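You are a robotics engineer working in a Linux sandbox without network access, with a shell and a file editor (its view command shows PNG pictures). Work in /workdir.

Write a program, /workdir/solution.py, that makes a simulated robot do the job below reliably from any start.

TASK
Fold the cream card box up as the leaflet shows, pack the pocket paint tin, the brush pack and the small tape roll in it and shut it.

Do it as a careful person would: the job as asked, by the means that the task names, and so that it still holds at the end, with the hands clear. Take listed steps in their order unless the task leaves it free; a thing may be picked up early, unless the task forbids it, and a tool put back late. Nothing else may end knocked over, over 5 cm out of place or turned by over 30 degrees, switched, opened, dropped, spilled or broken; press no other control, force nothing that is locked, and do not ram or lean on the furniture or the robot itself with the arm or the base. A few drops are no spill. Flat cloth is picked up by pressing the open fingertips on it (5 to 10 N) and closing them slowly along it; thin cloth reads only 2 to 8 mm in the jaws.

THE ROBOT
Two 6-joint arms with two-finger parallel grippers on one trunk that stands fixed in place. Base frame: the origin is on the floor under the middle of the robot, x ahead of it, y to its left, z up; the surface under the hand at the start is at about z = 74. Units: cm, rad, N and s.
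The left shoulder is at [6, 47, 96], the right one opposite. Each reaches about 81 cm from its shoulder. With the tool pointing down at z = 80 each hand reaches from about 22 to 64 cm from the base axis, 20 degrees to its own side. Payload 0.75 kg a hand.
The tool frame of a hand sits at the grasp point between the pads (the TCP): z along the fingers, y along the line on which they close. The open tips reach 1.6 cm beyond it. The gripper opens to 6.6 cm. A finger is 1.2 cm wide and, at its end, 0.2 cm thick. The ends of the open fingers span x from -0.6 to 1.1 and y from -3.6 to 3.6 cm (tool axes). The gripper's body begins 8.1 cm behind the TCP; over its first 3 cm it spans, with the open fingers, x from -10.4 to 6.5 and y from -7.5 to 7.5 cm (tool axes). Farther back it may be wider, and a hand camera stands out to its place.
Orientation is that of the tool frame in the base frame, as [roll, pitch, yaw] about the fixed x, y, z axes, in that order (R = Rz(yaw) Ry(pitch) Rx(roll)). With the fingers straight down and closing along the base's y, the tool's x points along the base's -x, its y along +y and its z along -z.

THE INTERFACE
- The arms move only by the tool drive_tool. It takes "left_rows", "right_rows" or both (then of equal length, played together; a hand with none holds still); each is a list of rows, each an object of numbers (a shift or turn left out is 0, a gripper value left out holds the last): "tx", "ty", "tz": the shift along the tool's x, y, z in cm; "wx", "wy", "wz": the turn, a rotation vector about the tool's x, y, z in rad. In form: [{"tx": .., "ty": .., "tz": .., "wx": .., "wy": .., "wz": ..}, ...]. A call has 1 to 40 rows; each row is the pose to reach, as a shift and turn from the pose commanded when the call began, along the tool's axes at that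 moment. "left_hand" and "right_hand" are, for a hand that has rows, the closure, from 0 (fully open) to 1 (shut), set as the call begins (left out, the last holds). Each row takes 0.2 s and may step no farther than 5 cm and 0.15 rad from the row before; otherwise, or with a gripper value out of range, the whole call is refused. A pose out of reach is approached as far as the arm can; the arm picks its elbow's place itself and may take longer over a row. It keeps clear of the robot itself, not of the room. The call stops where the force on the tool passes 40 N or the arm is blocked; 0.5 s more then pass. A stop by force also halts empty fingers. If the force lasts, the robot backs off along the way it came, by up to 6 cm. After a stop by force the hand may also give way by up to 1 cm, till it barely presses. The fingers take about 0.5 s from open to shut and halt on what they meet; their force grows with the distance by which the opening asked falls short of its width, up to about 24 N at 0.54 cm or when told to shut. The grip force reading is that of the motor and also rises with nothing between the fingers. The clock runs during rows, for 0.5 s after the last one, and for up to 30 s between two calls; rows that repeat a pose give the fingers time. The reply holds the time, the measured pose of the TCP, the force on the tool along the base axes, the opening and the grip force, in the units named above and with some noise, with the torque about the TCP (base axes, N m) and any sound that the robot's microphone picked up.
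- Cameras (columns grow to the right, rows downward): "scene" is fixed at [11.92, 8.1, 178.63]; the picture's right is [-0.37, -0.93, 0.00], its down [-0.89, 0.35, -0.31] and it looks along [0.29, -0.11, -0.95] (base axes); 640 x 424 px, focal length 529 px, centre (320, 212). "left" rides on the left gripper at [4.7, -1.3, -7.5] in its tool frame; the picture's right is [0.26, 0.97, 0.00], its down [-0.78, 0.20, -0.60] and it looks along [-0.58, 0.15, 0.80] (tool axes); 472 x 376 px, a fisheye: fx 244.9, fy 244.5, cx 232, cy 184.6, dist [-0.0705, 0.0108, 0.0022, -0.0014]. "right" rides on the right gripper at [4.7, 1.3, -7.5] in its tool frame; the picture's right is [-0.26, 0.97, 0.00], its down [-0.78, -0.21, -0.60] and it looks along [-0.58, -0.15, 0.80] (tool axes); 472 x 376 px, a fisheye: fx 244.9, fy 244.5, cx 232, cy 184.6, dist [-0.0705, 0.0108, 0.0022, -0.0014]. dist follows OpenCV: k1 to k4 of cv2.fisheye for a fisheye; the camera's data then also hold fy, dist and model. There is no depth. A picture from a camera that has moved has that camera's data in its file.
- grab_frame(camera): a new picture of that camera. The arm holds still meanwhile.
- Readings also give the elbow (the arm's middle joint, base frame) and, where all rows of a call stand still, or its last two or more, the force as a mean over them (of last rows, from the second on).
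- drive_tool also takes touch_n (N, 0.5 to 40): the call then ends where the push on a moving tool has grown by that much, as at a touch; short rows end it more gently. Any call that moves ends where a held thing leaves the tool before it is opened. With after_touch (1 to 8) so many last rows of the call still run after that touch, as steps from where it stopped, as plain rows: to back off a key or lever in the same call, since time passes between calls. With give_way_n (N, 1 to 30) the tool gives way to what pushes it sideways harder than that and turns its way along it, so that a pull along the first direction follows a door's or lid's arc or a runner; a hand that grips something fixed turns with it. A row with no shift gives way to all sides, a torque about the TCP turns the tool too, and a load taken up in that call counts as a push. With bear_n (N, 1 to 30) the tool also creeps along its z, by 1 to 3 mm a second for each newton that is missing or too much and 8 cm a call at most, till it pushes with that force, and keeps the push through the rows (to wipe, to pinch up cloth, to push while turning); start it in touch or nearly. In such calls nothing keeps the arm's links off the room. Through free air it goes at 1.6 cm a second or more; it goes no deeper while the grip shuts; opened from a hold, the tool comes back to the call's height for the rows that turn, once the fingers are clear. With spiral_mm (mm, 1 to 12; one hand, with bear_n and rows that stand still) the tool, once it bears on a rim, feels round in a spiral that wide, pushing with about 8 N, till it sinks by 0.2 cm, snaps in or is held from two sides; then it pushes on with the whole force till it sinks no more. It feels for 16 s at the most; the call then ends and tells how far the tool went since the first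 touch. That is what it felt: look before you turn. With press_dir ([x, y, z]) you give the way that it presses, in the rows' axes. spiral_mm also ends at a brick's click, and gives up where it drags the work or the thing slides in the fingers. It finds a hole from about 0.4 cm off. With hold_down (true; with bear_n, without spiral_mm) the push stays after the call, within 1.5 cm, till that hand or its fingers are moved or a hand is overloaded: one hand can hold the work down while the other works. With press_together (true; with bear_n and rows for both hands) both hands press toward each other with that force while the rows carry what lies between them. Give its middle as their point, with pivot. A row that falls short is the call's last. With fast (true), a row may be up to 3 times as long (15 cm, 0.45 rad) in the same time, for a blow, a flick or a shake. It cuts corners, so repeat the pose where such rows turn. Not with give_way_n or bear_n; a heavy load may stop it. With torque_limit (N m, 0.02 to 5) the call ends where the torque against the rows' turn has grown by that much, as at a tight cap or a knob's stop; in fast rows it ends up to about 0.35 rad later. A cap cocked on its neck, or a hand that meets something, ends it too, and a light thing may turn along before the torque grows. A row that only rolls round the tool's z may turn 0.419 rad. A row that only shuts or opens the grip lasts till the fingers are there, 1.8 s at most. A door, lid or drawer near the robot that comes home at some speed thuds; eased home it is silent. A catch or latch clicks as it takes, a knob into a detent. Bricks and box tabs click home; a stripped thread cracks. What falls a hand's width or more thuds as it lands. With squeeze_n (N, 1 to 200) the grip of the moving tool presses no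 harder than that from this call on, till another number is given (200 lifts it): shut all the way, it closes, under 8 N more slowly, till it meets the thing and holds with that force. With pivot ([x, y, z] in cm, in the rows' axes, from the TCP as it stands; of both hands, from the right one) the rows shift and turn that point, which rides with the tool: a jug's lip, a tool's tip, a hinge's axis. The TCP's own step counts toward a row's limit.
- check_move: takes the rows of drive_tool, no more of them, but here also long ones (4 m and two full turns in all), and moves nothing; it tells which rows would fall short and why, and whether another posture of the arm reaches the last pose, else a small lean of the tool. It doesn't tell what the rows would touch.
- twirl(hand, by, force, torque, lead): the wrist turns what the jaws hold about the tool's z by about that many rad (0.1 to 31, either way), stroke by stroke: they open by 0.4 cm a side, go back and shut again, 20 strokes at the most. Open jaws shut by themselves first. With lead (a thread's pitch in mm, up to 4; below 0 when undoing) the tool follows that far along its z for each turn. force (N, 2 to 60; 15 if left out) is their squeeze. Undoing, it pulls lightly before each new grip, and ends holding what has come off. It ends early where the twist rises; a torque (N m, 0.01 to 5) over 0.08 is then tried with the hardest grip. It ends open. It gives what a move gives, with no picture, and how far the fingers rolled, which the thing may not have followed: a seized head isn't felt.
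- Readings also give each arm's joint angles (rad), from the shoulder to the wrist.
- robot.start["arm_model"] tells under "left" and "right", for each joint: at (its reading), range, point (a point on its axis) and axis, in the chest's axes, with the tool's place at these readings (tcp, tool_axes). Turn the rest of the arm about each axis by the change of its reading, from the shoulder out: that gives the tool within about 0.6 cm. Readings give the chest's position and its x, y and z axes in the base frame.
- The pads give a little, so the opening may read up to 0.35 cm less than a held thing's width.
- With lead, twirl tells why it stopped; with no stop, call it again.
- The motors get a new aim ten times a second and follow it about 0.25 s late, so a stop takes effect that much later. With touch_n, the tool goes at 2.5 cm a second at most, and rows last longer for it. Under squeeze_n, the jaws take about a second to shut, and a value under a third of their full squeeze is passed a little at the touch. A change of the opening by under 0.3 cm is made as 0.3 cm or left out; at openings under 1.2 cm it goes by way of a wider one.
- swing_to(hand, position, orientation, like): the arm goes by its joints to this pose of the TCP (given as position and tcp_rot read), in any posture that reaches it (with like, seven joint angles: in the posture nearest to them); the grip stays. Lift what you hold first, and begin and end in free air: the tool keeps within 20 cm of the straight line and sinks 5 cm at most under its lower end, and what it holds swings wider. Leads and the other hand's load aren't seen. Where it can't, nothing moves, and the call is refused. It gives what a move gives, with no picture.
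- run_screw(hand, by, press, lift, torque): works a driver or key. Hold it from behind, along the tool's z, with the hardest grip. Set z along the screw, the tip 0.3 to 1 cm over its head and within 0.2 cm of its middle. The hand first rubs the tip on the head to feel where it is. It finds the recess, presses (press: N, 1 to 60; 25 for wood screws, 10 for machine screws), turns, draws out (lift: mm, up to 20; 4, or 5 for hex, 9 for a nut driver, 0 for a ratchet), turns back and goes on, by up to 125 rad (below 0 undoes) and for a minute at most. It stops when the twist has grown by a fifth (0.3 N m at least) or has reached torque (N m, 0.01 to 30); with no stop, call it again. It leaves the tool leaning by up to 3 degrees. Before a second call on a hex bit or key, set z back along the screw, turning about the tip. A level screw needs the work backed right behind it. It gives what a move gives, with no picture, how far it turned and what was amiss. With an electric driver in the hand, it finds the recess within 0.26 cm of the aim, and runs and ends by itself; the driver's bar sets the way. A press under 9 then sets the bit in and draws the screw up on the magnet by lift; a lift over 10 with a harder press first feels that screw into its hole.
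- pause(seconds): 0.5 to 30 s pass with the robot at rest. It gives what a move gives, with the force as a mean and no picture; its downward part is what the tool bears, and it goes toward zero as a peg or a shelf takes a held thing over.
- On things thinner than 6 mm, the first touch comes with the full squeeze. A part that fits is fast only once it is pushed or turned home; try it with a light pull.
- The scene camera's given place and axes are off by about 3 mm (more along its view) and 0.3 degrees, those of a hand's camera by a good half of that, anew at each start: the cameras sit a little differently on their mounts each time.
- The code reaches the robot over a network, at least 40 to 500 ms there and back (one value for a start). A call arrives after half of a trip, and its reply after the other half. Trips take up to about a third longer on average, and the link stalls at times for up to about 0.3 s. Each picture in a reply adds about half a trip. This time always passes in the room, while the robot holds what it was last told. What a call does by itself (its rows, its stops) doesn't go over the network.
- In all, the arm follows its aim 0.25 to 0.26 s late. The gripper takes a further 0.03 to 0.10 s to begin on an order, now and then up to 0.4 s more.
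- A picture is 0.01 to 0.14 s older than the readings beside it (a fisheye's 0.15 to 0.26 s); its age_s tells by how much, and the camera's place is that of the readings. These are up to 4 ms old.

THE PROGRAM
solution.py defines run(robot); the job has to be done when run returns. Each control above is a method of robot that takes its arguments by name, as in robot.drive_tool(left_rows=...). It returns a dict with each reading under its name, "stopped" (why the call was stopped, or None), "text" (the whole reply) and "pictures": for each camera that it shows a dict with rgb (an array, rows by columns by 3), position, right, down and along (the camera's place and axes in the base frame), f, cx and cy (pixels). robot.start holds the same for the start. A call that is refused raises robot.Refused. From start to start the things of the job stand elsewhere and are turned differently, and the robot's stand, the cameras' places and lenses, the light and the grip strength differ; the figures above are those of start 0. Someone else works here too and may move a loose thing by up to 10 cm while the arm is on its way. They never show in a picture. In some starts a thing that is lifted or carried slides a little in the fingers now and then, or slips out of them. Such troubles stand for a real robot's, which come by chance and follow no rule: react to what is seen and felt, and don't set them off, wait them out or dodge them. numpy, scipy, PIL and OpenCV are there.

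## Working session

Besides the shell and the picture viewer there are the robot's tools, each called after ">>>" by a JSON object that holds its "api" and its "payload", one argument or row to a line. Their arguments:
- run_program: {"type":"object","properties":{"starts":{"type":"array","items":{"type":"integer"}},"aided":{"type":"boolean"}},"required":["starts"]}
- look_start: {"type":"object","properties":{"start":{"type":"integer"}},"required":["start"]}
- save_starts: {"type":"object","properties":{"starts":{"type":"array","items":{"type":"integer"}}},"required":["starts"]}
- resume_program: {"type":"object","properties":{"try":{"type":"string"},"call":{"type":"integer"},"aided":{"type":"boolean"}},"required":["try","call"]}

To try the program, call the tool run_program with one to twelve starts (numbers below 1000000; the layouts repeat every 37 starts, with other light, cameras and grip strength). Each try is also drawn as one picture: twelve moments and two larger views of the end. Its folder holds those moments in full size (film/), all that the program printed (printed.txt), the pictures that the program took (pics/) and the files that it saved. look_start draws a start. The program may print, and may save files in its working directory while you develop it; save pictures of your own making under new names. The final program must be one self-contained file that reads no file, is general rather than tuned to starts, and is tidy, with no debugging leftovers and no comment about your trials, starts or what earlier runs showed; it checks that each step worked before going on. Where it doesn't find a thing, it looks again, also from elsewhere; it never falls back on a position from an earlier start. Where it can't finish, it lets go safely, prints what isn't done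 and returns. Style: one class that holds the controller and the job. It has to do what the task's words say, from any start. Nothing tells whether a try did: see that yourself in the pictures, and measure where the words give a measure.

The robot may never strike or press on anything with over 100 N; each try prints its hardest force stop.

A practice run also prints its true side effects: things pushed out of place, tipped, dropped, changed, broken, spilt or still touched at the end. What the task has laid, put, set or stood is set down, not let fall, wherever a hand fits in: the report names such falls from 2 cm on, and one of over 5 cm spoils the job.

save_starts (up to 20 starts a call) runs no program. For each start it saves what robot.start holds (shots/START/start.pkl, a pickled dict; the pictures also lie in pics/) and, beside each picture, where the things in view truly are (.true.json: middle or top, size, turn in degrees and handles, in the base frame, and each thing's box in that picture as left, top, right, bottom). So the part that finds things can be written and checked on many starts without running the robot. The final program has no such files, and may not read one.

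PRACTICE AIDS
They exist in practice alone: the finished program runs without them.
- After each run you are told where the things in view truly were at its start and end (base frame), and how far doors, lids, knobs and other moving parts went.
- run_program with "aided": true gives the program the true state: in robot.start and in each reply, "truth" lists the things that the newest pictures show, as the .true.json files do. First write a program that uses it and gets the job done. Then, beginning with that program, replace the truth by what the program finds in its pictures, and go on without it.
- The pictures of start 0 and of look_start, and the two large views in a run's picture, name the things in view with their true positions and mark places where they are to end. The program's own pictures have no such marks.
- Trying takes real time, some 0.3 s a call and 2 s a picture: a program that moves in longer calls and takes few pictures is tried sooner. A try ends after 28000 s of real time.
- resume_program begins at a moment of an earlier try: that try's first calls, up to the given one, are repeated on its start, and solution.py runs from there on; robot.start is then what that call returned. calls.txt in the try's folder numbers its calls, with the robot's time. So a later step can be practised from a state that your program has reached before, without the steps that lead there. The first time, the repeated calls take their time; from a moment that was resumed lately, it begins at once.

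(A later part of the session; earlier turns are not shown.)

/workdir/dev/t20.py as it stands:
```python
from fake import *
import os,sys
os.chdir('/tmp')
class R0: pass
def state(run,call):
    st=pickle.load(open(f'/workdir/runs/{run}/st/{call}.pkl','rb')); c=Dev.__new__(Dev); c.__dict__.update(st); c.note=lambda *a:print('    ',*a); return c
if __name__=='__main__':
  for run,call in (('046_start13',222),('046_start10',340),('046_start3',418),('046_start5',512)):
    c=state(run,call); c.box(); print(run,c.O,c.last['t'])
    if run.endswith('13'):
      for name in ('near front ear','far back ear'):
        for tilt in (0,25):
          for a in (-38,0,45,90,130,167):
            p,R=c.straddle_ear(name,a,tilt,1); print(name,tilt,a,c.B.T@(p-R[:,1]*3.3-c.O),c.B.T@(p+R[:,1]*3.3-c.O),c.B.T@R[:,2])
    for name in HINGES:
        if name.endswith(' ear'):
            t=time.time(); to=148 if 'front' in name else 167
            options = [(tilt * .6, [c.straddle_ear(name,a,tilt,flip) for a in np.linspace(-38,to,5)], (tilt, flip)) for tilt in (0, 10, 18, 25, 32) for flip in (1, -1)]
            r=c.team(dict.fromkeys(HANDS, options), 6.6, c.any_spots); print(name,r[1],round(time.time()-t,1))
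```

```bash
cd /workdir/dev; cat p6.py; cat dv.py; cat vs.py; cat vz.py; cat ls_ lq
```

```text
    # ---- the job
    def look(self, h, *names): self.view(h)

    def overview(self):
        for h in sorted(HANDS, key=lambda h: self.goal[h][0][2], reverse=True): self.park(h)
        self.wait(.5)
        return self.view('scene')

    def vantage(self, names, hands=HANDS):
        """A picture from over the named panels."""
        target = np.mean([self.panel_block(n)[0] for n in names or ['base']], 0) * vec(1, 1, 0) + (self.table + 2) * W
        def options(h):
            return [(c + 8 * abs(R[:, 0] @ self.B[:, 1]), [(target + R @ (TIP - self.mount[h][0] - vec(-5.6, 0, 32)), R)], h) for c, R in self.attitudes(h, target, (0, 12, 24))]
        _, poses, h = min((self.ranked(h, options(h), 6.6)[0] for h in hands), key=lambda o: o[0])
        self.park(HANDS[h == 'left'])
        if h in self.astray: self.gauge(h)
        self.travel(h, *poses[0], grip=6.6, squeeze_n=200); self.wait(.5)
        self.watcher = h
        return self.view(h)

    def survey(self, *names): self.vantage(names)

    def back_off(self, why):
        """Set down what is held, open the jaws and draw both hands back, the one that holds the card down last."""
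        self.note('BACK OFF', why)
        load, self.load = self.load, None
        self.mishaps += 1
        with suppress(InterruptedError):
            if load and self.gap('right') > 1: self.go('right', vec(*self.goal['right'][0][:2], self.table + 1), step=.5, touch_n=12)
        for h in sorted(HANDS, key=self.gap, reverse=True):
            if self.goal[h][0][2] > self.table + 16: continue
            with suppress(InterruptedError): self.shift(h, .3 * W, grip=6.6 * (self.gap(h) > .15), rows=6, squeeze_n=200)
            with suppress(InterruptedError): self.shift(h, -3 * self.goal[h][1][:, 2] + 4 * W, step=1.)

    def step(self, what, act, check=None):
        self.note('==', what)
        try:
            act(); self.mishaps = 0
        except InterruptedError as why: self.back_off(why)
        for _ in range(3):
            try: return (check or self.survey)()
            except InterruptedError as why: self.back_off(why)
        raise RuntimeError(what)

    def attempt(self, what, done, act, tries=4, check=None):
        """Act and look until a step is done."""
        for _ in range(tries):
            if done(): return
            self.place_box(*self.place, 2.2)
            self.step(what, act, check)
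        if not done(): raise RuntimeError(what)

    def crease(self, name, fold, over, least):
        """Bend a panel over by more each time, until it stays at the least angle."""
        def act():
            nonlocal over
            if self.angle[name] > .6 * least: over = min(over + (least + 4 - self.angle[name]), 176)
            fold(name, over)
        self.attempt(f'folding the {name} panel', lambda: self.angle[name] > least, act, check=lambda: self.survey(name))

    def get_bearings(self):
        self.near, self.far, self.right = self.O[0] - 12, self.O[0] + 14, self.O[1] - 29
        views = [self.look_down(x, self.O[1] - dy, 18) for x, dy in ((40, 30), (24, 24))] + [self.overview(), *map(self.view, HANDS)]
        for _ in range(2): self.measure_table(views)
        for view in views[::-1]:
            poses = {n: self.spot(view, n) for n in SIZES}
            self.items.update({n: p for n, p in poses.items() if p is not None})
        for name in SIZES:
            if name not in self.items: self.find(name)
        self.out, self.home, self.low = max(self.near + 16.8, 40.3), max(self.near + 7.5, 36), max(self.near + 10, 38)

    def fold_walls(self):
        y = self.make_room((self.low, self.out, self.home))
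        self.survey()
        for side, x in (('far', self.low), ('near', self.out)):
            self.place_box(x, y)
            self.crease(side, self.fold_side, 157, 88)

    def fold_ears(self):
        y = self.O[1]
        self.place_box(self.home, y)
        for name in HINGES:
            if name.endswith(' ear'): self.crease(name, self.fold_ear, *((148, 66) if 'front' in name else (167, 88.5)))
        self.place_box(self.low, y)

    def fold_front(self):
        def rolled(): return self.angle['front'] > 82 and self.angle['rim'] + self.angle['inner'] > 168
        def act():
            if self.angle['front'] < 35: return self.raise_front()
            for side in ('near', 'far'):
                if self.angle[side] < 84 and righted.count(side) < 2:
                    righted.append(side)
                    return self.right_side(side)
            self.roll_in()
        righted = []
        self.attempt('folding the front wall', rolled, act, 10, lambda: self.survey('near', 'far', 'front', 'inner'))
        self.attempt('pressing the tabs home', lambda: 'click' in self.heard, lambda: self.press_rim('right', 20), 3)
        self.firm = True

    def pack_all(self):
        for name in SIZES: self.find(name)
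        clear = [y + 11.8 for name, pose in self.items.items() for x, y in footprint(name, pose) if abs(x - self.low) < 13]
        self.place_box(self.low, min(max(self.right + 10.5, -7, *clear), self.O[1]))
        for name in SIZES: self.pack(name)

    def fold_lid(self):
        y = max(self.right + 5.5, -17)
        for name, x in (('near wing', max(self.near + 15.6, 39.5)), ('far wing', self.home)):
            self.place_box(x, y)
            self.crease(name, self.fold_wing, 160, 87)
        self.crease('flap', self.fold_flap, 114, 52)
        self.place_box(self.low, max(self.right + 9.5, -7))

    def shut_lid(self):
        def act(): self.raise_lid('left', 'right'); self.tuck('right', 'left')
        self.attempt('shutting the lid', lambda: self.angle['back'] > 83 and self.angle['back'] + self.angle['lid'] > 175, act, 4, lambda: self.survey('back', 'lid'))
"""development wrapper: truth, log, resume"""
import os,pickle,json,glob
from job import *
import job
np.set_printoptions(precision=2,suppress=True,linewidth=220)
NAMES={'left side':'near','right side':'far','front wall':'front','wall top':'rim','inner wall':'inner','back wall':'back','lid':'lid','lid flap':'flap',
 'left front ear':'near front ear','left back ear':'near back ear','right front ear':'far front ear','right back ear':'far back ear','left lid wing':'near wing','right lid wing':'far wing'}
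SH={'near':'N','far':'F','front':'fr','rim':'rim','inner':'in','back':'bk','lid':'lid','flap':'flap','near front ear':'nf','near back ear':'nb','far front ear':'ff','far back ear':'fb','near wing':'nw','far wing':'fw'}
TN={'paint tin':'pocket paint tin','brush pack':'brush pack','tape roll':'small tape roll'}
ALL='begin get_bearings fold_walls fold_ears fold_front pack_all fold_lid shut_lid'
class Dev(Packer):
    digits=None
    def __init__(s,robot,resume=None):
        s.f=open('log.txt','w'); os.makedirs('st',exist_ok=True); s.quiet=False
        if resume:
            for run,call in resume:
                d='/workdir/runs/'+run
                if abs(pickle.load(open(f'{d}/st/{call}.pkl','rb'))['last']['t']-robot.start['t'])<3: break
            else: raise SystemExit('no state')
            resume=run,call; print(resume)
            s.__dict__.update(pickle.load(open(f'{d}/st/{resume[1]}.pkl','rb'))); s.robot=robot; s.last.update(robot.start)
            for k,v in dict(items={},packed=[],load=None,heard='',astray=set(),norm={},dice=np.random.default_rng(0),mishaps=0,firm=False,watcher=None).items(): s.__dict__.setdefault(k,v)
        else:
            s.n=0; s.true={}; s.shown={}; super().__init__(robot)
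        s.tag=''; s.take()
    def note(s,*a): print('   ',*[x for x in a],file=s.f,flush=True)
    def take(s):
        for t in s.last.get('truth',[]):
            n=t['name'].replace('cream card box ',''); s.true[NAMES.get(n,n)]=t
    def box(s):
        b=s.true['cream card box']; s.x[PLACE]=*b['centre'][:2],np.radians(b['yaw'])
        for i,n in enumerate(HINGES):
            if n in s.true: s.x[FOLDS.start+i]=np.radians(s.true[n]['now'])
    def state(s,full=False):
        if full: s.shown={}
        now={SH[n]:round(t['now'],s.digits) for n,t in s.true.items() if n in SH}
        b=s.true.get('cream card box')
        if b: now['B']=f"{b['centre'][0]},{b['centre'][1]},{b['centre'][2]-74.1:.1f}/{b['yaw']:.0f}/{b['tilt']}"
        out=' '.join(f'{k}={v}' for k,v in now.items() if s.shown.get(k,0)!=v); s.shown=now; return out
    def save(s):
        pickle.dump({k:v for k,v in s.__dict__.items() if k not in('robot','f','last')}|{'last':{k:v for k,v in s.last.items() if k!='pictures'}},open(f'st/{s.n}.pkl','wb'))
    def call(s,name,**a):
        r=super().call(name,**a); s.n+=1; s.take()
        m=f'#{s.n} {s.tag}'; s.tag=''
        for h in HANDS:
            if h+'_rows' in a:
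                p,R=s.tip(h); B=s.B; O=s.O; f=lambda x:','.join('%.1f'%y for y in x)
                m+=f" {h[0]} {f(B.T@(p-O))} e{f(B.T@(p-s.goal[h][0]))} F{','.join('%.0f'%y for y in B.T@r[h+'_force'])} g{s.gap(h):.1f}"
        if name=='grab_frame':
            c=r['pictures'][a['camera']]; m+=' pic '+a['camera']
            cv2.imwrite(f"p{s.n:03d}{a['camera'][0]}.png",c['rgb'][:,:,::-1] if a['camera']=='scene' else c['rgb'][::-1,::-1,::-1])
        extra=[l[:130] for l in r['text'].split('\n') if not l.startswith(('t:','stops so','left_','right_','chest','left joints','right joints','taken'))]
        st=s.state()
        if not s.quiet or st or extra: print(m,'|',st,*extra,file=s.f,flush=True)
        s.save(); return r
    def move(s,*a,**k):
        r=super().move(*a,**k); s.save(); return r
    def pic(s,cam): return s.call('grab_frame',camera=cam)['pictures'][cam]
    def wait(s,t): s.tag='wait'; s.call('pause',seconds=t)
    def look(s,h,*n):
        s.names=('look',)+n; s.wait(.5); s.view(h); O=s.O; s.box()
        if np.linalg.norm(O-s.O)>2.5: raise InterruptedError('the box has moved')
    def survey(s,*n):
        s.tag='SURVEY'; s.names=n; v=super().survey(*n); s.box(); s.note('STATE',s.state(True)); return v
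    def spot(s,v,name):
        p=super().spot(v,name); t=s.true.get(TN[name])
        if p is not None and t: s.note('spot',name,v['name'],np.round(p,1),'err',np.round(p[:2]-t['centre'][:2],1),round((p[2]-t['yaw']+90)%180-90) if name[0]!='t' else '', 'tilt',t['tilt']) if np.hypot(*(p[:2]-t['centre'][:2]))>.3 or t['tilt']>2 else 0
        return p
    def go_on(s,steps):
        try:
            for n in steps.split(): s.note('#####',n,s.n); s.save(); getattr(s,n)()
            print('DONE')
        except RuntimeError as e: print('FAILED',e); s.note('FAILED',e)
        print(s.state(True))
    def view(s,name,picture=None):
        v=super().view(name,picture)
        if picture is None: pickle.dump(({k:x for k,x in v.items() if k not in('shade','warmth','red')}|{'names':s.__dict__.pop('names',None)},s.x,s.P,s.true),open(f'v{s.n:03d}{name[0]}.pkl','wb'))
        return v
    def begin(s):
        s.box(); s.quiet=True; s.park('left'); s.park('right'); s.view('scene'); s.doubt(PLACE,(.04,.04,.005))
        for h in HANDS: s.calibrate(h); s.note(np.degrees(s.x[JOINTS[h]]),s.x[SEAT[h]][:3],s.bias[h]*1e3)
        s.quiet=False; s.wait(.5)
"""saved views with truth"""
from t20 import *
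from vz import *
import glob
def loadv(path):
    run,f=path.split('/')[-2:]; n=int(f[1:-5]); v,x,P,true=pickle.load(open(path,'rb'))
    c=state(run,n); c.x,c.P,c.true=x.copy(),P.copy(),true; c.note=lambda *a:None
    for k,d in dict(mishaps=0,firm=False).items(): c.__dict__.setdefault(k,d)
    robot=v['robot']; v=Packer.view(c,v['name'],v); v['robot']=robot
    c.box(); return c,v
def paths(run,cam): return sorted(glob.glob(f'/workdir/runs/{run}/v*{cam}.pkl'),key=lambda p:int(os.path.basename(p)[1:-5]))
def crop(c,v,k=3,marks=True,size=(170,130)):
    im=overlay(c,v,k) if marks else cv2.resize(np.ascontiguousarray(v['rgb'][:,:,::-1]),None,fx=k,fy=k,interpolation=cv2.INTER_CUBIC)
    if v['name']!='scene': return im if marks else im[::-1,::-1].copy()
    p=c.project(v,c.eye(v),c.at(0,5,2))*k
    return cv2.getRectSubPix(im,(size[0]*k,size[1]*k),tuple(map(float,p)))
if __name__=='__main__':
    ims=[]
    for a in sys.argv[2:]:
        run,n=a.split('/'); c,v=loadv(min(paths('049_start'+run,n[-1]),key=lambda p:abs(int(os.path.basename(p)[1:-5])-int(n[:-1]))))
        ims.append(crop(c,v,2 if n[-1]=='s' else 1,sys.argv[1]=='m',(260,200)))
    sheet(ims,3)
from job import *
def overlay(c,v,k=1,angles=None):
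    im=cv2.resize(np.ascontiguousarray(v['rgb'][:,:,::-1]),None,fx=k,fy=k,interpolation=cv2.INTER_CUBIC)
    panel,pt,px,n,clear=c.outline(v,angles)
    if len(px):
        s=c.contrast(v,px,n,clear,1).max(1)
        for p,cl,x in zip(px,clear,s):
            cv2.circle(im,tuple(np.round((p+.5)*k-.5).astype(int)),1,((0,200,0) if x>.12 else (0,0,255)) if cl else ((255,128,0) if x>.07 else (255,0,255)),-1)
    return im if v['name']=='scene' else im[::-1,::-1].copy()
def sheet(ims,n,path='/workdir/dev/a.png'):
    H=max(i.shape[0] for i in ims); Wd=max(i.shape[1] for i in ims)
    ims=[cv2.copyMakeBorder(i,0,H-i.shape[0],0,Wd-i.shape[1],0) for i in ims]
    while len(ims)%n: ims.append(ims[0]*0)
    cv2.imwrite(path,np.vstack([np.hstack(ims[i:i+n]) for i in range(0,len(ims),n)]))
#!/bin/bash
# steps only
for d in /workdir/runs/${1}*; do echo $d; sed 's/np.float64//g; s/\.0\b//g' $d/log.txt | awk '/^#[0-9]/{n=substr($1,2)+0} /==|STATE|BACK OFF|FAILED|gauge|#####/{ if($1=="STATE"){s="";for(i=2;i<=NF;i++){split($i,a,"=");if(v[a[1]]!=a[2])s=s" "$i;v[a[1]]=a[2]}; printf " ->%s", s} else if($1=="=="){$1=""; printf "\n%d%s", n, $0} else if($1=="#####") printf " [%s]", $2; else {$1=$1; printf " {%s}", substr($0,1,70)} }'; echo; done | sed 's/folding the //; s/ panel//; s/moving the box into reach/move/'
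#!/bin/bash
# condensed log: notes and lines where something changed. usage: lq [run] [from] [to]
d=$(ls -d /workdir/runs/${1:-[0-9]}* | tail -1); [ -d /workdir/runs/$1 -a -n "$1" ] && d=/workdir/runs/$1; echo $d
sed 's/np.float64//g; s/\.0\b//g' $d/log.txt | awk -v a=${2:-0} -v b=${3:-99999} '/^#[0-9]/{n=substr($1,2)+0} n>=a&&n<=b' | grep -v '| *$' | grep -v '| B=[^ ]*$' | grep -v '^ *trim\|^ *see .*[0-9] $' | cut -c1-${W:-170}
```

```bash
cd /workdir/dev; ./ls_ 050 | cut -c1-260 | grep -A14 -e 'fold_front' -e runs/ | grep -v -e ' ear ' -e 'move ->' | head -120
```

```text
/workdir/runs/050_start1
 [begin] {gauge left [0. 0. 0. 0. 0. 0.]} {gauge right [0. 0. 0. 0. 0. 0.]} [get_bearings] [fold_walls] -> B=36.8,12.5,0/7/0
154 far -> F=93 fb=-37 ff=-38 B=38.6,3.2,0.1/2/0
218 near -> N=92 nf=-34 nb=-34 B=39.6,5,0.1/2/0 [fold_ears]
372 front wall -> in=21 N=76 rim=18 fr=54 F=77 B=37.8,4.8,0.1/4/0
412 front wall -> N=92 nf=89 B=37.9,4.8,0/4/0
433 front wall -> in=20 nf=88 fr=51 F=92 ff=89 B=37.2,3.7,0.1/6/0
451 front wall {BACK OFF the double wall is not in the fingers} -> in=34 rim=57 nf=89 fr=54 B=37.1,3.7,0.1/6/0
485 front wall {BACK OFF stopped in row 3 (right hand): the force on the tool passed i} {BACK OFF stopped in row 8 (left hand): the force on the tool passed it} {gauge left [-0.05 -0.23 -0.31 -0.41 -0.32 -0.14]} {gauge right [ 0.09 0.03 0.2 1.33 -0.89 0.11]} -
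527 front wall {BACK OFF stopped in row 3 (right hand): the force on the tool passed i} {BACK OFF stopped in row 8 (left hand): the force on the tool passed it} {gauge left [ 0.04 -0.3 -0.18 -0.69 -0.5 0.37]} {gauge right [ 0.07 -0.05 0.16 1.59 -1. -0.29]} -> 
569 front wall {BACK OFF stopped in row 3 (right hand): the force on the tool passed i} {gauge left [-0.02 0.11 -0.29 -0.45 -0.35 -0.14]} {gauge right [-0.1 -0.04 -0.14 1.1 -0.28 -0.12]} -> in=33 ff=88 B=37.4,3.7,0.1/6/0
606 front wall {BACK OFF stopped in row 3 (right hand): the force on the tool passed i} {gauge left [ 0.02 0.12 -0.36 -0.31 -0.26 -0.14]} {gauge right [ 0.05 -0.09 -0.05 0.8 -0.43 -0. ]} -> in=32 B=37.5,3.7,0.1/7/0
643 front wall {BACK OFF stopped in row 3 (right hand): the force on the tool passed i} {gauge left [-0.09 0.12 -0.29 -0.3 -0.06 0.37]} {gauge right [-0.07 -0.01 -0.24 0.99 -0.68 -0. ]} -> B=37.6,3.7,0.1/7/0
680 front wall {BACK OFF stopped in row 3 (right hand): the force on the tool passed i} {gauge left [-0.05 0.1 -0.33 -0.61 -0.32 0.37]} {gauge right [-0.04 -0.04 -0.17 1.05 -0.25 -0.06]} -> in=33 B=37.6,3.9,0/7/0 {FAILED folding the front wall}
/workdir/runs/050_start10
 [begin] {gauge left [0. 0. 0. 0. 0. 0.]} {gauge right [0. 0. 0. 0. 0. 0.]} [get_bearings] [fold_walls] -> B=44.5,18.7,0/-6/0
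142 far -> ff=-34 F=92 fb=-33 B=40.5,8.4,0.1/-4/0
204 near -> nf=-41 N=94 nb=-41 B=45.7,7.4,0.1/-5/0 [fold_ears]
320 far front ear
412 front wall -> in=21 rim=18 N=77 fr=54 F=76 B=39.5,8.1,0.1/-4/0
450 front wall -> nf=89 N=92
468 front wall -> ff=89 F=92 B=39.3,8.3,0.1/-2/0
489 front wall {BACK OFF the double wall is not in the fingers} {gauge right [-0.1 -0.12 -0.01 0.42 -0.52 -0.23]} {gauge left [-0.03 0. -0.15 -0.72 -0.57 -0.23]} -> in=35 rim=56 fr=55 B=39.4,8.2,0.1/-2/0
531 front wall {BACK OFF stopped in row 1 (right hand): the force on the tool passed i} {gauge right [-0.15 -0.02 -0.25 0.82 -0.62 -0.12]} {gauge left [-0.04 0.09 -0.21 -0.48 -0.61 -0.4 ]} -> nf=88 N=91 ff=88 F=91 B=39.6,8.2,0.1/-1/0
563 front wall {BACK OFF stopped in row 6 (right hand): the force on the tool passed i} {gauge right [ 0.02 -0.11 -0.09 0.24 -0.6 -0.07]} {gauge left [ 0. 0.16 -0.08 -0.44 -0.57 -0.35]} -> B=39.7,8.3,0.1/-1/0
599 front wall {BACK OFF stopped in row 1 (right hand): the force on the tool passed i} {gauge right [-0.11 -0.13 -0.28 0.63 -0.5 -0.12]} {gauge left [-0.01 0.03 -0.25 -0.47 -0.53 -0.23]} -> in=34 rim=57 B=39.8,8.8,0.1/-1/0
631 front wall {BACK OFF stopped in row 4 (right hand): the force on the tool passed i} {gauge right [-0.1 -0.07 -0.33 0.84 -0.36 0. ]} {gauge left [-0.04 0.05 -0.16 -0.62 -0.5 0.05]} -> in=33 rim=56 N=90 F=90 B=40,8.8,0.1/-1/0
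663 front wall {BACK OFF the double wall is not in the fingers} -> in=35 rim=57 B=39.9,4.7,0.1/0/0
712 front wall {BACK OFF stopped in row 1 (right hand): the force on the tool passed i} {gauge right [-0.19 0.08 -0.38 0.92 -0.68 -0.23]} {gauge left [ 0.02 0.11 -0.24 -0.51 -0.56 -0.29]} -> in=34 fr=55 B=39.8,7.3,0/0/0 {FAILED folding the front wall}
/workdir/runs/050_start12
 [begin] {gauge left [0. 0. 0. 0. 0. 0.]} {gauge right [0. 0. 0. 0. 0. 0.]} [get_bearings] [fold_walls] -> B=38.9,-4.8,0/17/0
140 far -> fb=-23 F=91 ff=-28 B=39.1,-0.3,0.1/3/0
217 near -> nb=-35 N=92 F=83 nf=-35 B=39.3,0.4,0.1/3/0 [fold_ears]
379 front wall -> N=79 F=79 fr=51 nf=85 rim=6 in=43 B=37.5,0.3,0.1/4/0
420 front wall -> N=92 fr=50 nf=89 B=37.5,0.4,0.1/4/0
441 front wall -> F=92 fr=47 nf=88 ff=88 B=37.4,-0.8,0.1/6/0
459 front wall {BACK OFF the double wall is not in the fingers} {gauge left [-0.06 0.03 -0.46 -0.51 -0.5 0.24]} {gauge right [ 0.14 0.03 0.2 0.69 -0.61 -0.12]} -> nb=93 F=91 fr=52 nf=89 rim=10 in=80 B=37.6,-1,0.1/6/0
503 front wall {BACK OFF stopped in row 4 (right hand): the force on the tool passed i} {gauge left [-0.03 0.05 -0.59 -0.64 -0.51 0.24]} {gauge right [ 0.18 0.13 0.16 0.99 -0.68 -0.17]} -> nf=88 B=37.7,-0.9,0.1/7/0
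536 front wall {BACK OFF the double wall is not in the fingers} -> rim=14 B=37.7,-0.8,0.1/7/0
570 front wall {BACK OFF the double wall is not in the fingers} {gauge left [ 0.01 0.01 -0.55 -0.58 -0.61 0.35]} {gauge right [ 0.16 -0.02 0.16 0.77 -0.8 0.1 ]} -> rim=16 B=37.7,-0.7,0.1/7/0
611 front wall {BACK OFF the double wall is not in the fingers} -> N=91 rim=17 B=37.6,-0.5,0.1/7/0
644 front wall {BACK OFF the double wall is not in the fingers} -> B=37.6,-0.4,0.1/8/0
676 front wall {BACK OFF the double wall is not in the fingers} -> rim=18 B=37.4,-0.1,0.1/8/0 {FAILED folding the front wall}
/workdir/runs/050_start16
 [begin] {gauge left [0. 0. 0. 0. 0. 0.]} {gauge right [0. 0. 0. 0. 0. 0.]} [get_bearings] [fold_walls] -> B=35.1,8.8,0/13/0
133 far -> F=93 ff=-37 fb=-37 B=38.5,6.9,0.1/1/0
195 near -> N=94 nf=-39 nb=-39 B=39.9,8.4,0/1/0 [fold_ears]
295 far front ear
367 front wall -> fr=51 N=78 F=78 rim=1 in=37 B=37.2,8.3,0.1/-1/0
405 front wall -> fr=50 N=92 nf=89 B=37.2,8.3,0/-1/0
423 front wall -> F=92 ff=89 B=36.9,8.4,0.1/1/0
444 front wall {BACK OFF the double wall is not in the fingers} -> fr=52 rim=17 in=80 B=36.7,8.6,0.1/1/0
476 front wall {BACK OFF stopped in row 6 (right hand): the arm was blocked (hand on t} {gauge right [-0.14 0.05 0.34 1.4 -0.37 -0.13]} {gauge left [ 0.07 -0.01 -0.35 -0.51 -0.68 -0.41]} -> F=88 rim=33 nf=88 ff=86 B=36.9,8.3,0.1/1/0
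524 front wall {BACK OFF stopped in row 6 (left hand): the force on the tool passed it} {gauge right [-0.14 0.12 0.06 1.1 -0.09 0.21]} {gauge left [-0.06 -0.02 -0.21 -0.76 -1.28 -0.14]} -> F=90 rim=38 ff=87 B=37.8,7.2,0.1/0/0
573 front wall {BACK OFF stopped in row 6 (left hand): the force on the tool passed it} {gauge right [-0.17 0.06 0.06 1.25 -0.16 0.1 ]} {gauge left [-0.06 -0.01 -0.22 -1.01 -0.84 0.11]} -> rim=40 ff=88 B=38.2,6.2,0.1/-1/0
640 front wall {BACK OFF stopped in row 6 (left hand): the force on the tool passed it} {gauge right [-0.2 0.12 0.1 1.15 -0.24 -0.01]} {gauge left [ 0. -0.01 -0.24 -1.01 -0.84 0.22]} -> rim=39 B=38.6,7.3,0.1/-1/0
692 front wall {BACK OFF stopped in row 7 (left hand): the force on the tool passed it} {gauge right [-0.27 0.01 -0.02 1.04 0.06 -0.13]} {gauge left [-0.01 -0.21 -0.18 -1.06 -0.87 -0.06]} -> F=89 rim=41 in=78 ff=86 B=38.9,5.9,0.1/-1/0
752 front wall {BACK OFF stopped in row 6 (right hand): the force on the tool passed i} {gauge right [-0.35 0.24 0.23 1.58 -0.65 -0.41]} {gauge left [-0.04 -0.07 -0.23 -0.85 -0.55 -0.12]} -> F=88 rim=38 in=80 fw=1 B=38,7.7,0.1/1/0 {FAILED folding the front wal
/workdir/runs/050_start2
 [begin] {gauge left [0. 0. 0. 0. 0. 0.]} {gauge right [0. 0. 0. 0. 0. 0.]} [get_bearings] [fold_walls] -> B=38.2,12.1,0/18/0
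170 far {BACK OFF stopped in row 4 (right hand): the force on the tool passed i} {gauge right [-0.18 0.09 -0.2 0.69 -0.41 -0.29]} {gauge left [-0.05 -0.07 -0.24 -0.65 -0.98 -0.27]} -> B=37.5,6.2,0.1/5/0
203 far -> F=94 fb=-38 ff=-37 B=37.5,6,0.1/6/0
267 near -> N=95 nb=-42 nf=-42 fb=-37 B=40,6.8,0/6/0 [fold_ears]
368 far front ear
--
460 front wall -> N=79 nb=95 fr=51 F=79 rim=6 in=42 B=37.6,7,0.1/8/0
500 front wall -> N=92 B=37.6,7.1,0/8/0
521 front wall -> fr=46 nf=88 F=92 ff=88 B=37.5,5.7,0.1/11/0
539 front wall {BACK OFF the double wall is not in the fingers} {gauge left [-0.08 -0.15 -0.21 -0.42 -0.41 -0.11]} {gauge right [ 0.06 -0.06 0.09 0.77 -0.77 0. ]} -> fr=52 nf=89 rim=13 in=81 fb=95 ff=89 B=37.5,5.5,0.1/11/0
581 front wall {BACK OFF the double wall is not in the fingers} -> rim=18 B=37.3,5.6,0.1/11/0
614 front wall {BACK OFF the double wall is not in the fingers} -> rim=23 B=36.9,6,0.1/11/0
646 front wall {BACK OFF the double wall is not in the fingers} -> B=36.7,6.2,0.1/11/0
678 front wall -> F=89 rim=38 ff=86 B=37.3,6.4,0.1/8/0
730 front wall -> F=92 ff=88 B=37.5,6.4,0.1/8/0
781 front wall -> B=37.6,6.6,0.1/8/0 {FAILED folding the front wall}
/workdir/runs/050_start3
 [begin] {gauge left [0. 0. 0. 0. 0. 0.]} {gauge right [0. 0. 0. 0. 0. 0.]} [get_bearings] [fold_walls] -> B=38.8,17.7,0/36/0
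225 far {BACK OFF stopped in row 2 (right hand): the force on the tool passed i} {gauge right [-0.06 0.03 -0.13 0.9 0.22 0.09]} {gauge left [-0.08 0.12 -0.36 -0.25 -1.23 0. ]} -> B=38.1,4,0.1/1/0
258 far -> F=93 fb=-36 ff=-36 B=38.1,3.8,0.1/2/0
322 near -> N=94 nb=-38 nf=-38 B=39.6,5,0/2/0 [fold_ears]
--
476 front wall -> fr=54 rim=18 F=76 in=20 B=37.8,5.1,0.1/3/0
516 front wall -> N=92 nf=89
537 front wall -> fr=53 F=92 ff=89 B=37.2,3.8,0.1/4/0
555 front wall {BACK OFF the double wall is not in the fingers} -> fr=55 rim=53 in=40 B=37.1,3.9,0.1/4/0
589 front wall {BACK OFF stopped in row 1 (right hand): the force on the tool passed i} {gauge left [-0.1 0.13 -0.17 -0.38 -0.5 -0.12]} {gauge right [-0.03 -0.04 -0.18 0.98 -0.18 0.04]} -> N=91 nf=88 F=91 ff=88 B=37.2,3.9,0.1/4/0
623 front wall {BACK OFF stopped in row 6 (right hand): the force on the tool passed i} {gauge left [-0.14 0.08 -0.2 -0.38 -0.5 -0.12]} {gauge right [-0.02 -0.01 -0.07 0.9 -0.61 0.05]} -> B=37.4,3.9,0.1/4/0
656 front wall {BACK OFF stopped in row 2 (right hand): the force on the tool passed i} {gauge left [-0.08 0.1 -0.23 -0.41 -0.25 0.11]} {gauge right [ 0.02 -0.04 -0.11 1.02 -0.62 -0.12]} -> B=37.4,4.1,0.1/4/0
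690 front wall {BACK OFF stopped in row 3 (right hand): the force on the tool passed i} {gauge left [-0.06 0.13 -0.23 -0.26 -0.48 -0.29]} {gauge right [ 0.06 -0.07 -0.1 1.09 -0.53 -0.12]} -> B=37.5,4.1,0.1/5/0
726 front wall {BACK OFF stopped in row 1 (right hand): the force on the tool passed i} {gauge left [-0.14 0.1 -0.27 -0.29 -0.43 -0.23]} {gauge right [-0.04 -0.01 -0.17 0.93 0.06 -0.02]} -> N=90 B=37.7,4.1,0.1/5/0
760 front wall {BACK OFF stopped in row 1 (right hand): the force on the tool passed i} {gauge left [-0.2 0.17 -0.21 -0.19 -0.38 0.11]} {gauge right [-0.02 0.05 -0.03 0.6 -0.34 -0.12]} -> F=90 in=39 B=37.8,4.1,0.1/5/0 {FAILED folding the front wall}
/workdir/runs/050_start5
 [begin] {gauge left [0. 0. 0. 0. 0. 0.]} {gauge right [0. 0. 0. 0. 0. 0.]} [get_bearings] [fold_walls] -> B=45.4,14.1,0/25/0
211 far -> F=93 fb=-38 ff=-38 B=38.4,5.6,0.1/3/0
273 near -> N=93 nb=-34 nf=-34 F=91 B=41.5,5.8,0.1/2/0 [fold_ears]
388 far front ear
--
480 front wall -> N=78 fr=53 rim=20 in=20 F=79 B=37.7,6.2,0.1/4/0
520 front wall -> N=92 nf=89 fr=52 B=37.8,6.3,0.1/4/0
541 front wall -> in=19 F=92 ff=89 B=37.2,5.1,0.1/6/0
559 front wall {BACK OFF the double wall is not in the fingers} {BACK OFF the arm falls short} {BACK OFF stopped in row 7 (left hand): the arm was blocked; the comman} {gauge left [-0.19 -0.3 -0.37 -0.85 -0.44 0.32]} {gauge right [-0.01 -0.1 0.02 1.19 -0.33 -0
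609 front wall {BACK OFF stopped in row 1 (right hand): the force on the tool passed i} {gauge left [-0.09 -0.05 -0.31 -0.72 -0.43 0.09]} {gauge right [-0.06 -0.08 -0.08 1.21 -0.28 -0.41]} -> N=91 F=91 B=37.3,5.1,0.1/6/0
643 front wall {BACK OFF stopped in row 2 (right hand): the force on the tool passed i} {gauge left [-0.13 -0.05 -0.27 -0.65 -0.44 -0.19]} {gauge right [-0.06 -0.04 -0.15 1.05 -0.58 -0.29]} -> B=37.4,5.1,0.1/6/0
677 front wall {BACK OFF stopped in row 1 (right hand): the force on the tool passed i} {gauge left [-0.08 0.1 -0.2 -0.62 -0.49 -0.14]} {gauge right [-0.13 -0.02 -0.09 1.01 -0.3 -0.29]} -> B=37.5,5.4,0.1/7/0
711 front wall {BACK OFF stopped in row 1 (right hand): the force on the tool passed i} {gauge left [ 0.01 -0.02 -0.3 -0.53 -0.64 -0.31]} {gauge right [ 0. 0.03 -0.15 1.14 -0.89 -0.17]} -> B=37.6,5.3,0.1/7/0
745 front wall {BACK OFF stopped in row 1 (right hand): the force on the tool passed i} {gauge left [-0.03 -0. -0.29 -0.53 -0.64 -0.31]} {gauge right [ 0.06 -0.04 -0.14 1.25 -0.69 0.05]} -> N=90 F=90 B=37.8,5.3,0.1/7/0
779 front wall {BACK OFF stopped in row 1 (right hand): the force on the tool passed i} {gauge left [-0.09 0.01 -0.24 -0.53 -0.64 -0.2 ]} {gauge right [-0.03 -0.12 -0.2 1.14 -0.76 -0.06]} -> B=37.9,5.4,0.1/7/0 {FAILED folding the front wall}
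/workdir/runs/050_start7
 [begin] {gauge left [0. 0. 0. 0. 0. 0.]} {gauge right [0. 0. 0. 0. 0. 0.]} [get_bearings] [fold_walls] {BACK OFF the paint tin is not in the fingers} {BACK OFF stopped in row 10 (right hand): the held thing left the tool;} {gauge right [ 0.13 -0.03 -0.04 0.51
211 far -> F=94 fb=-40 ff=-40 B=37.6,10.6,0.1/0/0
273 near -> N=94 nb=-37 nf=-37 F=92 B=39.7,10.2,0.1/0/0 [fold_ears]
373 far front ear
445 front wall -> N=79 in=45 fr=51 rim=1 F=79 ff=87 B=37.3,10.1,0.1/-2/0
483 front wall -> N=92 nf=89 fr=50 B=37.2,10.2,0.1/-2/0
501 front wall -> nf=88 fr=48 F=92 fb=92 ff=88 B=36.7,10,0.1/1/0
522 front wall {BACK OFF the double wall is not in the fingers} -> in=82 nf=89 fr=52 rim=18 ff=89
554 front wall {BACK OFF the double wall is not in the fingers} -> rim=24 B=36.4,10.2,0.1/1/0
584 front wall {BACK OFF stopped in row 6 (left hand): the force on the tool passed it} {gauge right [ 0.1 0.02 -0.25 0.81 -0.43 0.11]} {gauge left [-0.1 -0.05 0.04 -0.93 -1.06 -0.07]} -> nf=88 rim=38 ff=88 B=37.6,9.4,0.1/-2/0
637 front wall {BACK OFF stopped in row 6 (left hand): the force on the tool passed it} {gauge right [-0.01 0.08 -0.16 0.87 -0.66 0.17]} {gauge left [-0.14 -0.02 0.11 -0.98 -1.08 0.04]} -> B=38.2,8.9,0.1/-4/0
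689 front wall {BACK OFF stopped in row 5 (left hand): the force on the tool passed it} {gauge right [-0.1 -0.01 -0.28 1.02 -0.62 0.11]} {gauge left [-0.26 0.05 -0.08 -1.13 -1.04 0.05]} -> rim=39 B=38.8,8.2,0.1/-6/0
```

```bash
cd /workdir/dev; W=150 ./lq 050_start1 451 480; W=150 ./lq 050_start16 444 472;  W=150 ./lq 050_start2 539 570
```

```text
/workdir/runs/050_start1
    STATE in=20 N=92 rim=18 nf=88 fr=51 nb=96 F=92 fb=95 ff=89 B=37.2,3.7,0.1/6/0
    == folding the front wall
    team right 2 19 (0, 5.5) lean [0.09 0.19 0.98]
    best left 13
    ridge -1.5 7 [-0.17 -0.65 -0.74] [ 0.  0. -1.]
#465  r -1.5,-9,6.1 e-0,-0.3,-0 F-7,-11,4 g4.3 | in=26 rim=28 nf=90 fr=90 ff=90
#466  r -1.5,-7.3,5.4 e-0,-0.2,-0.4 F-7,-13,6 g2.7 | in=35 rim=51 nf=93 fr=91 ff=93
#467  r -1.5,-6.9,5 e-0,-0.1,-0.3 F-3,-7,7 g3.3 | in=36 rim=60
#468  r -1.5,-6.7,4.2 e-0,-0.1,-0.2 F-3,-6,7 g3.6 | in=40 rim=68 nf=90 fr=90 ff=90
#469  r -1.6,-6.7,3.4 e-0.1,-0.1,-0.2 F-2,-2,6 g3.6 | rim=82
#470  r -1.8,-7,2.4 e-0.3,-0.3,-0.4 F-7,-7,4 g3.6 | rim=97 fr=88
#471  r -1.8,-7.1,2.1 e-0.3,-0.2,-0.4 F-7,-5,4 g3.2 | in=49 rim=98
#472  r -1.8,-7.4,1.9 e-0.3,-0.2,-0.3 F-7,-5,5 g2.6 | in=60 fr=89
#473  r -1.8,-7.3,1.9 e-0.3,0.2,-0.1 F-6,-1,5 g2.1 | in=62 rim=97 B=37.2,3.6,0/6/0
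    pinch 2.13
    BACK OFF the double wall is not in the fingers
#477  r -1.6,-7.4,1.6 e-0.1,0.4,0 F2,7,-5 g6.6 | in=49 rim=85 fr=86
#478  r -1.6,-7.8,8.5 e-0.1,-0.1,-0.1 F-2,-1,-6 g6.6 | in=34 rim=57 nf=89 fr=54 ff=89
/workdir/runs/050_start16
    STATE fr=50 N=92 F=92 rim=1 nf=89 in=37 nb=94 ff=89 fb=92 B=36.9,8.4,0.1/1/0
    == folding the front wall
    team right 2 18 (0, 5.5) lean [-0.04  0.2   0.98]
    best left 11
    ridge -1.5 7 [-0.33 -0.58 -0.74] [ 0.  0. -1.]
#457  r -1.4,-8.9,6.2 e0.1,-0.3,0.1 F-7,-12,4 g4.3 | fr=90 rim=7 nf=90 in=52 ff=90
#458  r -1.4,-7.3,5.7 e0.1,-0.2,-0.2 F-6,-16,6 g2.7 | fr=91 rim=16 nf=91 in=71 ff=92 B=36.9,8.5,0/1/0
#459  r -1.4,-6.9,5.1 e0.1,-0.1,-0.1 F-4,-11,7 g3.3 | in=83
#460  r -1.4,-6.7,4.2 e0.1,-0.1,-0.2 F-6,-12,6 g3.7 | fr=90 nf=90 in=100 ff=90
#461  r -1.5,-6.8,3.3 e-0,-0.1,-0.3 F-5,-8,5 g3.7 | fr=88 rim=15 in=114
#462  r -1.6,-7,2.4 e-0.1,-0.3,-0.4 F-7,-11,4 g3.7 | in=127
#463  r -1.7,-7.3,2 e-0.2,-0.4,-0.4 F-7,-11,5 g3.2 | fr=90 rim=14 in=137
#464  r -1.7,-7.2,2 e-0.2,-0.1,-0.2 F-6,-6,4 g2.7 | fr=91 rim=16 in=139
#465  r -1.7,-7.2,2 e-0.2,0.3,-0 F-7,-4,3 g2 | rim=23 in=136 B=36.8,8.4,0/1/0
#466  r -1.7,-7.2,1.7 e-0.2,0.6,0.4 F4,11,7 g2 | rim=27 in=134
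#467  r -1.7,-7.3,1.6 e-0.2,0.4,0.3 F4,10,12 g1.6 | rim=36 in=131
#468  r -1.7,-7.5,1.4 e-0.2,0.3,0.1 F-3,-1,0 g1.6 | rim=40 in=129
    pinch 1.6
    BACK OFF the double wall is not in the fingers
#469  r -1.7,-8.1,1.3 e-0.2,-0.3,-0.3 F-0,0,-4 g6.6 | fr=52 rim=17 nf=89 in=80 ff=89
/workdir/runs/050_start2
    STATE N=92 nb=95 fr=46 nf=88 F=92 rim=6 in=42 fb=96 ff=88 B=37.5,5.7,0.1/11/0
    == folding the front wall
    team right 2 17 (0, 5.5) lean [0.11 0.18 0.98]
    best left 11
    ridge -1.5 7 [-0.33 -0.58 -0.74] [ 0.  0. -1.]
#541  l 0.8,7.1,7.4 e0,0.2,-0.2 F-2,4,2 g4 | fb=95
#553  r -1.3,-9,6.1 e0.2,-0.4,-0 F-10,-11,3 g4.3 | fr=90 nf=90 rim=10 in=54 ff=90
#554  r -1.4,-7,5.5 e0.1,0.1,-0.4 F-9,-11,6 g2.8 | rim=17 in=76
#555  r -1.5,-6.7,4.9 e-0,0.1,-0.3 F-8,-10,6 g3.3 | rim=16 in=86
#556  r -1.6,-6.5,4.1 e-0.1,0.1,-0.3 F-4,-4,6 g3.6 | in=99
#557  r -1.6,-6.6,3.1 e-0.1,-0,-0.5 F-8,-7,4 g3.6 | fr=89 rim=15 in=113
#558  r -1.7,-6.9,2.4 e-0.2,-0.3,-0.4 F-10,-8,4 g3.6 | fr=87 in=124
#559  r -1.8,-7,2.1 e-0.3,-0.1,-0.3 F-1,-1,1 g3.1 | fr=89 rim=14 in=131 stopped in row 5 (right hand): the held thing left the tool; the commanded pos
#560  l 0.2,5.7,0.4 e0.2,0.1,0 F-2,7,27 g0 | fr=88 rim=13 in=130
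#562  r -1.6,-7.3,2 e-0.1,-0.1,-0.1 F-9,-6,3 g2.7 | fr=90 rim=12 in=139 B=37.5,5.5,0/11/0
#563  r -1.6,-7.4,2 e-0.1,0.1,0 F-11,-6,3 g2 | fr=91 rim=21 in=136
#564  r -1.5,-7.3,1.8 e0,0.4,0.5 F5,5,10 g2 | rim=24 in=135
#565  r -1.4,-7.5,1.7 e0.1,0.3,0.4 F-5,-4,7 g1.8 | rim=29 in=133
#566  r -1.4,-7.4,1.6 e0.1,0.3,0.3 F-11,-7,3 g1.9 | rim=30 in=132
    pinch 1.87
    BACK OFF the double wall is not in the fingers
#567  r -1.3,-7.5,1.8 e0.2,0.3,0.2 F8,7,-4 g6.6 | fr=59 nf=89 rim=13 in=81 ff=89
#568  r -1.3,-7.7,8.6 e0.2,0.1,-0 F-1,-1,-5 g6.6 | fr=52
```

```bash
cd /workdir/dev; ./ls_ 049 | cut -c1-200 | grep -e 'front wall' -e runs/
```

```text
/workdir/runs/049_start1
/workdir/runs/049_start10
459 front wall -> in=46 rim=1 N=79 fr=51 F=80 B=39.9,7.9,0.1/-3/0
501 front wall -> nf=88 N=92 fr=50 B=39.9,8,0.1/-3/0
522 front wall -> rim=2 fr=45 ff=88 F=92 B=39.4,8,0.1/-1/0
543 front wall {BACK OFF the double wall is not in the fingers} {gauge right [-0.12 0.03 -0.12 0.93 -0.55 -0.29]} {gauge left [ 0.06 0.02 -0.16 -0.5 -0.69 -0.29]} -> in=82 rim=8 fr=52 ff=89
585 front wall {BACK OFF the double wall is not in the fingers} {gauge right [-0.1 -0.03 -0.18 0.73 -0.11 -0.39]} {gauge left [-0.03 0.1 -0.2 -0.62 -0.5 -0.07]} -> rim=11 ff=88 B=39.3,8.2,0.1/-1/0
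627 front wall {BACK OFF stopped in row 4 (right hand): the force on the tool passed i} {gauge right [-0.19 -0.05 -0.37 0.83 -0.16 -0.28]} {gauge left [-0.06 -0.05 -0.17 -0.56 -0.59 -0.24]} -> in=79 r
666 front wall {gauge left [ 0.03 0.05 -0.3 -0.46 -0.53 -0.07]} {gauge right [-0.15 -0.05 -0.21 1.07 -0.31 -0.45]} -> in=86 rim=93 fr=89 ff=90 B=39.8,8.7,0.1/-2/0 [pack_all]
/workdir/runs/049_start12
404 front wall -> N=80 F=80 fr=51 rim=6 in=44 B=37.6,0.2,0.1/6/0
445 front wall -> N=92 fr=50 nf=89
466 front wall -> F=92 ff=89 B=37.4,0.2,0/7/0
487 front wall {BACK OFF the double wall is not in the fingers} -> fr=51 rim=17 in=79 B=37.1,0.7,0.1/7/0
521 front wall
/workdir/runs/049_start16
/workdir/runs/049_start18
473 front wall -> N=80 nf=84 fr=48 F=80 rim=10 in=42 B=37.6,3,0.1/7/0
514 front wall -> N=92 nf=88
535 front wall -> F=92 ff=88 B=37.5,3.1,0.1/8/0
556 front wall {BACK OFF stopped in row 6 (left hand): the force on the tool passed it} {gauge left [ 0.08 0.11 -0.2 -0.8 -1.21 0.18]} {gauge right [-0.24 -0.01 -0.26 0.1 0.36 -0.49]} -> nb=93 fr=52 F
661 front wall {BACK OFF the double wall is not in the fingers} -> fr=52 F=92 rim=44 in=77 ff=88 B=37.4,1.6,0.1/-8/0
695 front wall {BACK OFF stopped in row 5 (right hand): the force on the tool passed i} {gauge right [-0.14 0.26 0.03 0.88 -0.74 0.16]} {gauge left [ 0.14 0.05 -0.38 -0.63 -0.71 0.13]} -> N=91 F=91 ri
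732 front wall {gauge left [-0.27 0.39 -0.66 0.74 0.11 -0.16]} -> nf=90 fr=90 F=88 rim=75 in=104 ff=90 B=38,1.6,0/-8/0 [pack_all]
/workdir/runs/049_start3
/workdir/runs/049_start5
596 front wall -> N=81 fr=52 rim=17 in=28 F=81 ff=86 B=37.6,6.3,0.1/1/0
637 front wall -> N=92 nf=89 B=37.4,6.7,0.1/0/0
658 front wall -> nf=88 fr=47 rim=16 F=92 ff=88 B=37.2,6.9,0.1/2/0
679 front wall {gauge left [-0.06 0.03 -0.24 -0.53 -0.64 -0.07]} {gauge right [-0.12 -0.1 0.03 0.76 -0.87 0.23]} -> nf=90 fr=89 rim=94 in=86 ff=90 B=37.4,7.1,0.1/2/0 [pack_all]
/workdir/runs/049_start7
548 front wall -> N=79 in=30 nf=79 fr=52 rim=13 F=80 B=37.3,9.9,0.1/4/0
589 front wall {BACK OFF the arm falls short} {gauge right [ 0.11 0.18 -0.1 1.44 -0.48 0.12]} -> B=37,9.8,0.1/4/0
613 front wall {BACK OFF the arm falls short} {gauge right [-0.07 0.06 -0.7 0.11 -0.14 -0.29]} -> B=37.1,9.9,0.1/4/0
637 front wall -> F=92 ff=89 B=36.6,9.7,0.1/6/0
658 front wall {gauge left [-0.04 -0.06 0.03 -0.91 -0.6 0.37]} {gauge right [-0.01 -0.04 -0.33 0.87 -0.54 -0.34]} -> N=89 nb=97 bk=-2 in=109 nf=90 fr=88 lid=-2 rim=46 F=89 fb=92 ff=90 B=32.5,-77.2,-68
```

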